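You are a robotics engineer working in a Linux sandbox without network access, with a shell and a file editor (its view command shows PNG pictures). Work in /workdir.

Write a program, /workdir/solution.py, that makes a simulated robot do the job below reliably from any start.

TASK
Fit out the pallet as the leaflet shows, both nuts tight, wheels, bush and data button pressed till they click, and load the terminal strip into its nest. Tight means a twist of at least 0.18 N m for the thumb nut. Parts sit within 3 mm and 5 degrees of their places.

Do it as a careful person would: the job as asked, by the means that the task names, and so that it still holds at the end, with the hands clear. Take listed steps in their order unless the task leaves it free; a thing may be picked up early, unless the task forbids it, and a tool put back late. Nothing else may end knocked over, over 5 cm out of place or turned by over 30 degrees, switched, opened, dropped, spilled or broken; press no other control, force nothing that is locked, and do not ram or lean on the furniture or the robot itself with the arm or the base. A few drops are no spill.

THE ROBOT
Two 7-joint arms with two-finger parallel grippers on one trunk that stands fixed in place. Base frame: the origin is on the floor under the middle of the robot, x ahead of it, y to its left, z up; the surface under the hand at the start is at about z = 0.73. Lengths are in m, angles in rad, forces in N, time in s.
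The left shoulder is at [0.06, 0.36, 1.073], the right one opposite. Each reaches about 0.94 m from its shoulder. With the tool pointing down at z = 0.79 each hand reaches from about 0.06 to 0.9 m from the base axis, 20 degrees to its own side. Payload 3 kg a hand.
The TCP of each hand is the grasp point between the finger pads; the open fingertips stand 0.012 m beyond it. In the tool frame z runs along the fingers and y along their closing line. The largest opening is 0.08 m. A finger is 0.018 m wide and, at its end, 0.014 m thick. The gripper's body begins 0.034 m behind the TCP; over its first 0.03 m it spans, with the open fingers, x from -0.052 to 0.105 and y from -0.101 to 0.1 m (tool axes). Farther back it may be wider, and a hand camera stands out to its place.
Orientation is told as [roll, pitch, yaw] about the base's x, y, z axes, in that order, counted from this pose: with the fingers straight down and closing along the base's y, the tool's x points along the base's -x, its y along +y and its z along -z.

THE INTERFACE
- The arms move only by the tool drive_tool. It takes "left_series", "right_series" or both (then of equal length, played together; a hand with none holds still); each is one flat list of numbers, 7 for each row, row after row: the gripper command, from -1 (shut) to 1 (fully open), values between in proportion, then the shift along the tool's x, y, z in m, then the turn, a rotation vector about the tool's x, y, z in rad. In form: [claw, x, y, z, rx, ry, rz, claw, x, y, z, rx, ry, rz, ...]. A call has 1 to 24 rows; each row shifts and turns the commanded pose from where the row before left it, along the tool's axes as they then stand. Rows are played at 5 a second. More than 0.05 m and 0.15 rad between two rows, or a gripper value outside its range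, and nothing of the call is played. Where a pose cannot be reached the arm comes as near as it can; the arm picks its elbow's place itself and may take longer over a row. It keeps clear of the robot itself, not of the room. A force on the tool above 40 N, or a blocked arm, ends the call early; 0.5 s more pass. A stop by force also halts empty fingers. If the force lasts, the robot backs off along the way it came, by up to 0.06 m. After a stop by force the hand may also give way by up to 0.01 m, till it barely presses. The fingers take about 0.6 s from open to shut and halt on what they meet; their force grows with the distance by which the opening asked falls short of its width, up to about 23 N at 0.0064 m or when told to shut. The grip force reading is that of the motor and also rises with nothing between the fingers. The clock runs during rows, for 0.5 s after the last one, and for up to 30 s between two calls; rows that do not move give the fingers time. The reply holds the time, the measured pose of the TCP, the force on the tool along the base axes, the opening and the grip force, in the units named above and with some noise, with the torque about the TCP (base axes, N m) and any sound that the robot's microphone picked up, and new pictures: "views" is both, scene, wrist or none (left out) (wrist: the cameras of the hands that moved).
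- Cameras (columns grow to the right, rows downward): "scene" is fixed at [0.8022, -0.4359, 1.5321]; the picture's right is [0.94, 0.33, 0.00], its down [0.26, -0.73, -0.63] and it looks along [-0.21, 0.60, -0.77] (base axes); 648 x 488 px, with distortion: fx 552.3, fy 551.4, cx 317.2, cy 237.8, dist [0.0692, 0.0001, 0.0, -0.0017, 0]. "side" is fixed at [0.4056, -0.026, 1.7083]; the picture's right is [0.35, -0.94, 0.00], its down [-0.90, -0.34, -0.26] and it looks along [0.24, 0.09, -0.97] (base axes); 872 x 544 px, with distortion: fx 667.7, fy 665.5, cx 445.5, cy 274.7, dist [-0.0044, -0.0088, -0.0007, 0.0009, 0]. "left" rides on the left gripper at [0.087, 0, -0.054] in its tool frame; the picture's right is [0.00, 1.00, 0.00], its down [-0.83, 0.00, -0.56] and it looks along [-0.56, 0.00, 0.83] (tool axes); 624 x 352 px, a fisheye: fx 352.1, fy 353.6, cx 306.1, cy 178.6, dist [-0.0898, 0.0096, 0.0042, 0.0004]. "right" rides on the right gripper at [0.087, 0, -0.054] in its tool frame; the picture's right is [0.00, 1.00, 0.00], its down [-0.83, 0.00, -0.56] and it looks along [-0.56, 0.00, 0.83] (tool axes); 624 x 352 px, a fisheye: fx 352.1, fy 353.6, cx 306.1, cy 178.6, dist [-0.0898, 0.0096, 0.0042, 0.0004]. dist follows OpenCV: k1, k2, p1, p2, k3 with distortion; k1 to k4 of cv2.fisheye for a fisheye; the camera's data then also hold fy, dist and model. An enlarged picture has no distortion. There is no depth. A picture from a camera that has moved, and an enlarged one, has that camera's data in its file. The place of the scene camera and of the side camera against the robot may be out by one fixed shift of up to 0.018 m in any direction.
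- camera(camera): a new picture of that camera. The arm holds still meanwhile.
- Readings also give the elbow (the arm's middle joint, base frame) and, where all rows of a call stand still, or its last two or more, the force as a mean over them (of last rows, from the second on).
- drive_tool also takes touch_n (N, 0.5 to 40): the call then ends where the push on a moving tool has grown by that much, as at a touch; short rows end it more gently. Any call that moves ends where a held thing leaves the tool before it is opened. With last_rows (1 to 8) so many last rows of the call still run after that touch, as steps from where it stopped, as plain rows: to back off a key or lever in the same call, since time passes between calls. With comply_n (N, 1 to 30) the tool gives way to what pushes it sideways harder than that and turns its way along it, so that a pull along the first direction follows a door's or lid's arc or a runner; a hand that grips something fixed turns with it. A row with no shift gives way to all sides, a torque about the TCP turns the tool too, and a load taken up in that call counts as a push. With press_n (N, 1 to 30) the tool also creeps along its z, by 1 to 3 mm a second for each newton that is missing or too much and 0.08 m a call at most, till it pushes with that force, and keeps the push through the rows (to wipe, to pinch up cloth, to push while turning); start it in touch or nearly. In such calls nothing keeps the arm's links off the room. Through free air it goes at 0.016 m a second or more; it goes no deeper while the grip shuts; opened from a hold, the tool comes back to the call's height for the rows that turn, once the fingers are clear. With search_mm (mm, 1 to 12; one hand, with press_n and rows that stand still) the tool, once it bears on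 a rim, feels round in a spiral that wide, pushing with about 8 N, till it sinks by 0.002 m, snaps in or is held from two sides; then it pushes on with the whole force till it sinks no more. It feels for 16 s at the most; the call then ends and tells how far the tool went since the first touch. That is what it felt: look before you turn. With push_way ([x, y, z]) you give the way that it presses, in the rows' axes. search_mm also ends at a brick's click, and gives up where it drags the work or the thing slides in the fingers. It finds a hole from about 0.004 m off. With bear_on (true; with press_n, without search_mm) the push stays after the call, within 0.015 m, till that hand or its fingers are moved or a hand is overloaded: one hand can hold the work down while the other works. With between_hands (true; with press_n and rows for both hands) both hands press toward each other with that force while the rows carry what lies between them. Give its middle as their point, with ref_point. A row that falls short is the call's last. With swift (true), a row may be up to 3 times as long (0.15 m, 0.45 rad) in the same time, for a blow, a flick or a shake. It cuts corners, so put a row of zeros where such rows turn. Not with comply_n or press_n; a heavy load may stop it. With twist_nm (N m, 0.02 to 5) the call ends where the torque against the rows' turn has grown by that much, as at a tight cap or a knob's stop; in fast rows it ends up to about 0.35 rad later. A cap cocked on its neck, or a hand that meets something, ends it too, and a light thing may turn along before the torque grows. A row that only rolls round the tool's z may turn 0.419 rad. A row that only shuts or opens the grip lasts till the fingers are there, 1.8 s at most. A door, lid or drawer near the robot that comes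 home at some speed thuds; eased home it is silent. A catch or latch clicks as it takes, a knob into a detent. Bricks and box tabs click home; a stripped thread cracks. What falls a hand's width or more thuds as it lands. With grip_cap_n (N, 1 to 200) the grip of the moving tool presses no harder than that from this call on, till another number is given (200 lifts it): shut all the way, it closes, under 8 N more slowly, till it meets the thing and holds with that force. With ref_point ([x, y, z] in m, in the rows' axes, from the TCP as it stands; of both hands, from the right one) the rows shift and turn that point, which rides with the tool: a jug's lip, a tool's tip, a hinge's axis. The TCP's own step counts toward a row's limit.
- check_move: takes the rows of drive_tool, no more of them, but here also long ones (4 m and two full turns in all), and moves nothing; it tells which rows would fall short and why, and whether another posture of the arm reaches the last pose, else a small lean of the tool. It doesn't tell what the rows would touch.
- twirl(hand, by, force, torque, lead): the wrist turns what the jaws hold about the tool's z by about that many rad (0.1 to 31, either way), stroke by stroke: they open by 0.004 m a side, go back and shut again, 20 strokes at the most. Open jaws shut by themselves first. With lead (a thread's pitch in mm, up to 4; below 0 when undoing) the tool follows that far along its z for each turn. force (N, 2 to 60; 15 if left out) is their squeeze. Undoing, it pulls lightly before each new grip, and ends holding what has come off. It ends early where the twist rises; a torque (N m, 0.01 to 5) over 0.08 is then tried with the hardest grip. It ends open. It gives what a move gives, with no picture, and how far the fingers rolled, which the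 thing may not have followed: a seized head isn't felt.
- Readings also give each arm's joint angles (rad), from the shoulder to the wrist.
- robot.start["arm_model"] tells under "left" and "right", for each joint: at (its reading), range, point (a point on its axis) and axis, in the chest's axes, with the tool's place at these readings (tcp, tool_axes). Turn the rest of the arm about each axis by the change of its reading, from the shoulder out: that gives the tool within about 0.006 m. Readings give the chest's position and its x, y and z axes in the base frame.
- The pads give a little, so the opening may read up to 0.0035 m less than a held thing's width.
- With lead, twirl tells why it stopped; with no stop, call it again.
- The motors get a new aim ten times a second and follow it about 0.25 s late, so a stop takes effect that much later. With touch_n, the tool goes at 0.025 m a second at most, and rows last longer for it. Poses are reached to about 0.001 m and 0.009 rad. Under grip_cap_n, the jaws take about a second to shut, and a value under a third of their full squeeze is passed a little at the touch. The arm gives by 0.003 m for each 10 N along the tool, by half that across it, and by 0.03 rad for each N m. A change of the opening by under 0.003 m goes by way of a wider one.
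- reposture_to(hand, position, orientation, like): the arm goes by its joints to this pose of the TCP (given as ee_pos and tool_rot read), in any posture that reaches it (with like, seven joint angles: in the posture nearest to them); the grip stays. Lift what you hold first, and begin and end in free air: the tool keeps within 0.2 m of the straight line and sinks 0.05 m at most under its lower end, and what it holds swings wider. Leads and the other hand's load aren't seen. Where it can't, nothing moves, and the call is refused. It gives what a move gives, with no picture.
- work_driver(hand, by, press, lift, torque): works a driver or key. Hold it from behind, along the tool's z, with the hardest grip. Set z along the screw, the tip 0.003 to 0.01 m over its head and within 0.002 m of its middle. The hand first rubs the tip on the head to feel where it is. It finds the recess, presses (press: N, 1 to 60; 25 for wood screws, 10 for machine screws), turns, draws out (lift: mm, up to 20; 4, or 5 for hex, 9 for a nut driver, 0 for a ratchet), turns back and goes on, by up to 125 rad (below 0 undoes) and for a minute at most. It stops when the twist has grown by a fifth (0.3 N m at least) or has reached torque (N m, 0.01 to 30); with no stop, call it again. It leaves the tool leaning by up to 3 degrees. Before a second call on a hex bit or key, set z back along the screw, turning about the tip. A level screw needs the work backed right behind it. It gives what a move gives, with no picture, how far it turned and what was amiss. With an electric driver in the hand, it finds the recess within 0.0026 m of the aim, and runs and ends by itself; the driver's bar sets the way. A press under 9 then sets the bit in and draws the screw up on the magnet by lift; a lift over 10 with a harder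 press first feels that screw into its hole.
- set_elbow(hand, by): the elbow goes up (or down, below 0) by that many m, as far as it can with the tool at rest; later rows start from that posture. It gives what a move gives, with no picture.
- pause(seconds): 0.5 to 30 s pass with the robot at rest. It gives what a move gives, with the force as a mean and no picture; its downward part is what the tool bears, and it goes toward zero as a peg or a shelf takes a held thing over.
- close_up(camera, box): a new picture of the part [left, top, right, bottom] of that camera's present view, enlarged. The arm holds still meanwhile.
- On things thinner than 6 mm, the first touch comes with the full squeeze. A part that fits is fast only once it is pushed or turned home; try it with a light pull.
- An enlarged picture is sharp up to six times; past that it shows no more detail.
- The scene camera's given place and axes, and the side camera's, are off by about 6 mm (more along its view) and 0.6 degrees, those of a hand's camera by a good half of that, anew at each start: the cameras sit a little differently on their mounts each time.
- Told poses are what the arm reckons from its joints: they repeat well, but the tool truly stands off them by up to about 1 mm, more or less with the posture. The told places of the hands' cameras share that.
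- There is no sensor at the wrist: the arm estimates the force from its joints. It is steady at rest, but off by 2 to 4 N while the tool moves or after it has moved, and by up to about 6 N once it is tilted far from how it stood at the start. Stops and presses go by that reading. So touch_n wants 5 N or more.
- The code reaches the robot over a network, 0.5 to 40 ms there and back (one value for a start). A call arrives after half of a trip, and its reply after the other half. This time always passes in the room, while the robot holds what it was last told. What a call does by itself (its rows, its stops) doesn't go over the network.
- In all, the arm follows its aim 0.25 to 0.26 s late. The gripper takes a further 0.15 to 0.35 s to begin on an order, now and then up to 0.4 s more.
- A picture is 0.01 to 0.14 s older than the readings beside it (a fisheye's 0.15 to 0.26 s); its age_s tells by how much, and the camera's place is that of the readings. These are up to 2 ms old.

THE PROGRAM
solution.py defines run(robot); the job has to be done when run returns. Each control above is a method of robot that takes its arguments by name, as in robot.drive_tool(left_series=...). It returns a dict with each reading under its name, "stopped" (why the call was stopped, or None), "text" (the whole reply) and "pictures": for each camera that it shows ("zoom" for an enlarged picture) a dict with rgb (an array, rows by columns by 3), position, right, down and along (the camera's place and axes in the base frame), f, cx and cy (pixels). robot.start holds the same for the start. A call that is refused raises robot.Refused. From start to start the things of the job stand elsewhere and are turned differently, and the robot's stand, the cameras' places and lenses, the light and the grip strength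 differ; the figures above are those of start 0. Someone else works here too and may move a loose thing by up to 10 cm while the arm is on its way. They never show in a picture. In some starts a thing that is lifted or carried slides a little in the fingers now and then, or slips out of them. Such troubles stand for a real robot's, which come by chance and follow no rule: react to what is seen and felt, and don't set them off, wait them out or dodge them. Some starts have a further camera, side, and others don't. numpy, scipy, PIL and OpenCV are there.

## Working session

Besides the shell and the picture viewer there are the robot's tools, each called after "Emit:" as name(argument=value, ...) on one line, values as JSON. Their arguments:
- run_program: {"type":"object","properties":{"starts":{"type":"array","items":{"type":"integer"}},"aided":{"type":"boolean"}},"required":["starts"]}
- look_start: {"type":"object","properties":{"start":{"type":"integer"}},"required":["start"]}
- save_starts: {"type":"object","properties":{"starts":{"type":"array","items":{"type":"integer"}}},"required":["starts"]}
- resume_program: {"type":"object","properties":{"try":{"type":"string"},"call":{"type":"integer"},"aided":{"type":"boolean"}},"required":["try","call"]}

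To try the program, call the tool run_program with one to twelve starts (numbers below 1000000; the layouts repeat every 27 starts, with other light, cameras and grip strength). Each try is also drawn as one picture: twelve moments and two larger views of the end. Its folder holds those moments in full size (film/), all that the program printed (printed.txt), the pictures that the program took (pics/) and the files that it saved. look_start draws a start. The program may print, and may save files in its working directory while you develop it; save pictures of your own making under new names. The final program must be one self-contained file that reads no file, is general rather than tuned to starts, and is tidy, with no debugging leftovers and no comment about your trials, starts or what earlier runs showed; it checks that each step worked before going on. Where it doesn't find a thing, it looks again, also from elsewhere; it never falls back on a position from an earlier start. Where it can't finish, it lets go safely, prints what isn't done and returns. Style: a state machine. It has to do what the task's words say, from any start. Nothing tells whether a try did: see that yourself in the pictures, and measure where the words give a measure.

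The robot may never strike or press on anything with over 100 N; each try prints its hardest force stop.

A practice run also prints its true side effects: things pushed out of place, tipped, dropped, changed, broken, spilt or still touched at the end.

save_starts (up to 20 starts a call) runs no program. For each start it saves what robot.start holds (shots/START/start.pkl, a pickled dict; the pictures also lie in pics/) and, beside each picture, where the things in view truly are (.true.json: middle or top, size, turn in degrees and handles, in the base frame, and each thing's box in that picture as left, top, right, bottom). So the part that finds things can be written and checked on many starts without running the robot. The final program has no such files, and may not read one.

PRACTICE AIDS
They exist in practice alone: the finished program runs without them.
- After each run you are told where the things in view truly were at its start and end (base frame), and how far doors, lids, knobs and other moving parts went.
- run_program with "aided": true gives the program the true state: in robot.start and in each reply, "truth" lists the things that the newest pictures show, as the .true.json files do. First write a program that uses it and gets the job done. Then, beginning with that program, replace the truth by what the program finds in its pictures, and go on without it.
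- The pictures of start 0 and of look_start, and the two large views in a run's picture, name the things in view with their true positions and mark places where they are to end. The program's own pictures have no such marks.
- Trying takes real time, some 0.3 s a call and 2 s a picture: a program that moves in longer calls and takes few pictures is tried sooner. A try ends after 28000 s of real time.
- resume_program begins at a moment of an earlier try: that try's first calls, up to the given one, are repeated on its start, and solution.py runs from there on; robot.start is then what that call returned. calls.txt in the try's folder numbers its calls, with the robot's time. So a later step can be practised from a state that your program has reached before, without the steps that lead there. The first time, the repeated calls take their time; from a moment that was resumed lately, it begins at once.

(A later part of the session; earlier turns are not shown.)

View /workdir/runs/043_start614/film.png

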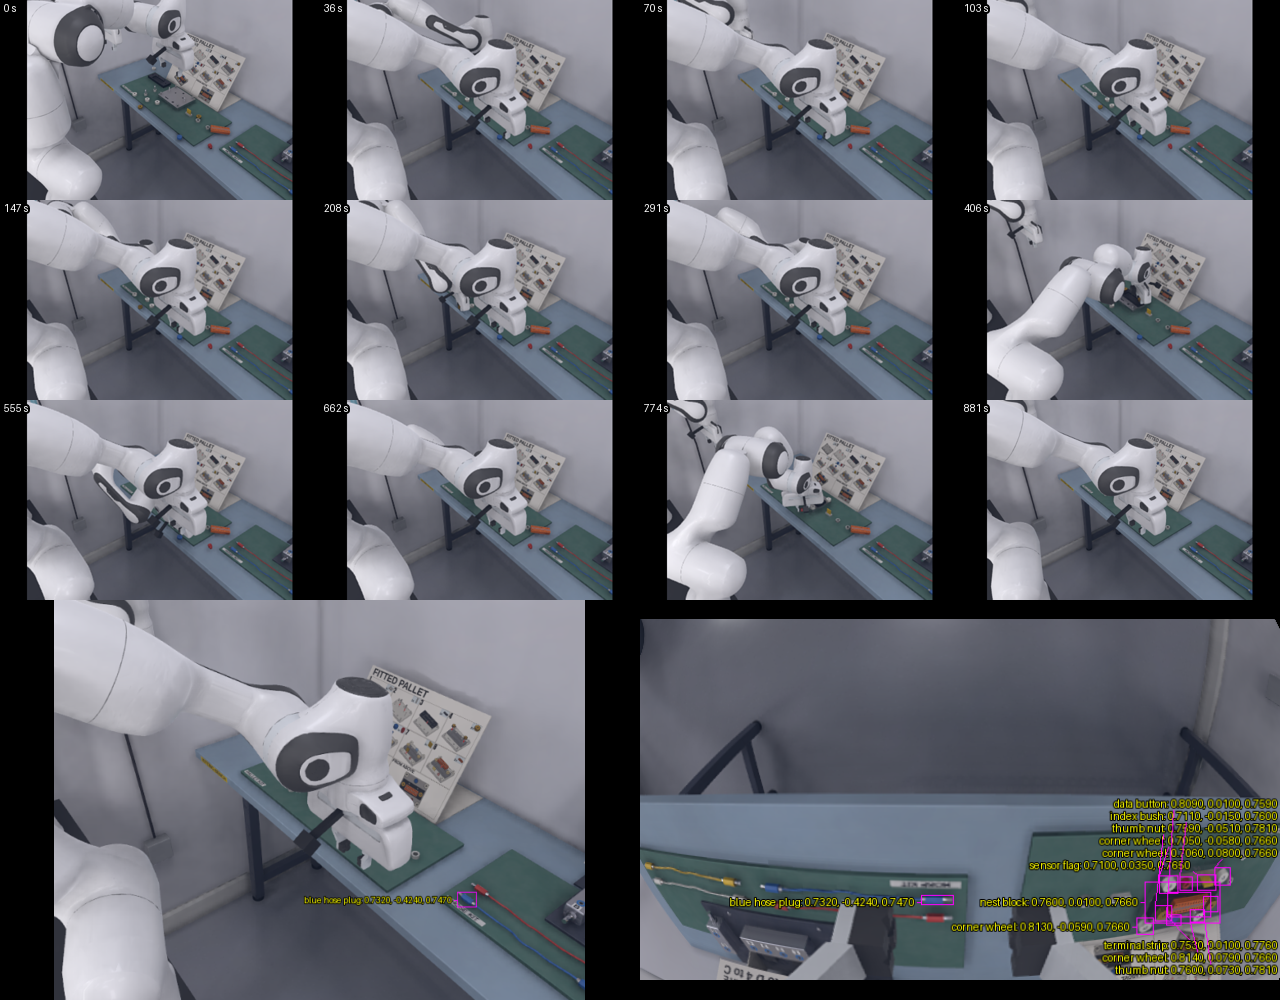

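```bash
cd /workdir && for d in runs/043_*/; do cmp solution.py "$d/solution.py" && echo "same as $d"; done; python -m py_compile solution.py && echo compiled; wc -l solution.py; grep -nE "open\(|pickle|truth|np\.load|imread|imwrite" solution.py; for d in runs/043_*/; do echo "== $d"; tail -n 4 "$d/printed.txt"; done
```

```text
same as runs/043_start603/
same as runs/043_start604/
same as runs/043_start605/
same as runs/043_start606/
same as runs/043_start607/
same as runs/043_start608/
same as runs/043_start609/
same as runs/043_start610/
same as runs/043_start611/
same as runs/043_start612/
same as runs/043_start613/
same as runs/043_start614/
compiled
2518 solution.py
== runs/043_start603/
The bush clicked home.
The flag is in.
The terminal strip is in.
The pallet is fitted out.
== runs/043_start604/
The bush clicked home.
The flag is in.
The terminal strip is in.
The pallet is fitted out.
== runs/043_start605/
The bush clicked home.
The flag is in.
The terminal strip is in.
The pallet is fitted out.
== runs/043_start606/
The bush clicked home.
The flag is in.
The terminal strip is in.
The pallet is fitted out.
== runs/043_start607/
The bush clicked home.
The flag is in.
The terminal strip is in.
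The pallet is fitted out.
== runs/043_start608/
The bush clicked home.
The flag is in.
The terminal strip is in.
The pallet is fitted out.
== runs/043_start609/
The flag is in.
CARRY: the left arm was stopped in row 7 (left hand): the held thing left the tool; the commanded pose is now the measured one
The terminal strip is in.
The pallet is fitted out.
== runs/043_start610/
The bush clicked home.
The flag is in.
The terminal strip is in.
The pallet is fitted out.
== runs/043_start611/
The bush clicked home.
The flag is in.
The terminal strip is in.
The pallet is fitted out.
== runs/043_start612/
The bush clicked home.
The flag is in.
The terminal strip is in.
The pallet is fitted out.
== runs/043_start613/
The bush clicked home.
The flag is in.
The terminal strip is in.
The pallet is fitted out.
== runs/043_start614/
The bush clicked home.
The flag is in.
The terminal strip is in.
The pallet is fitted out.
```

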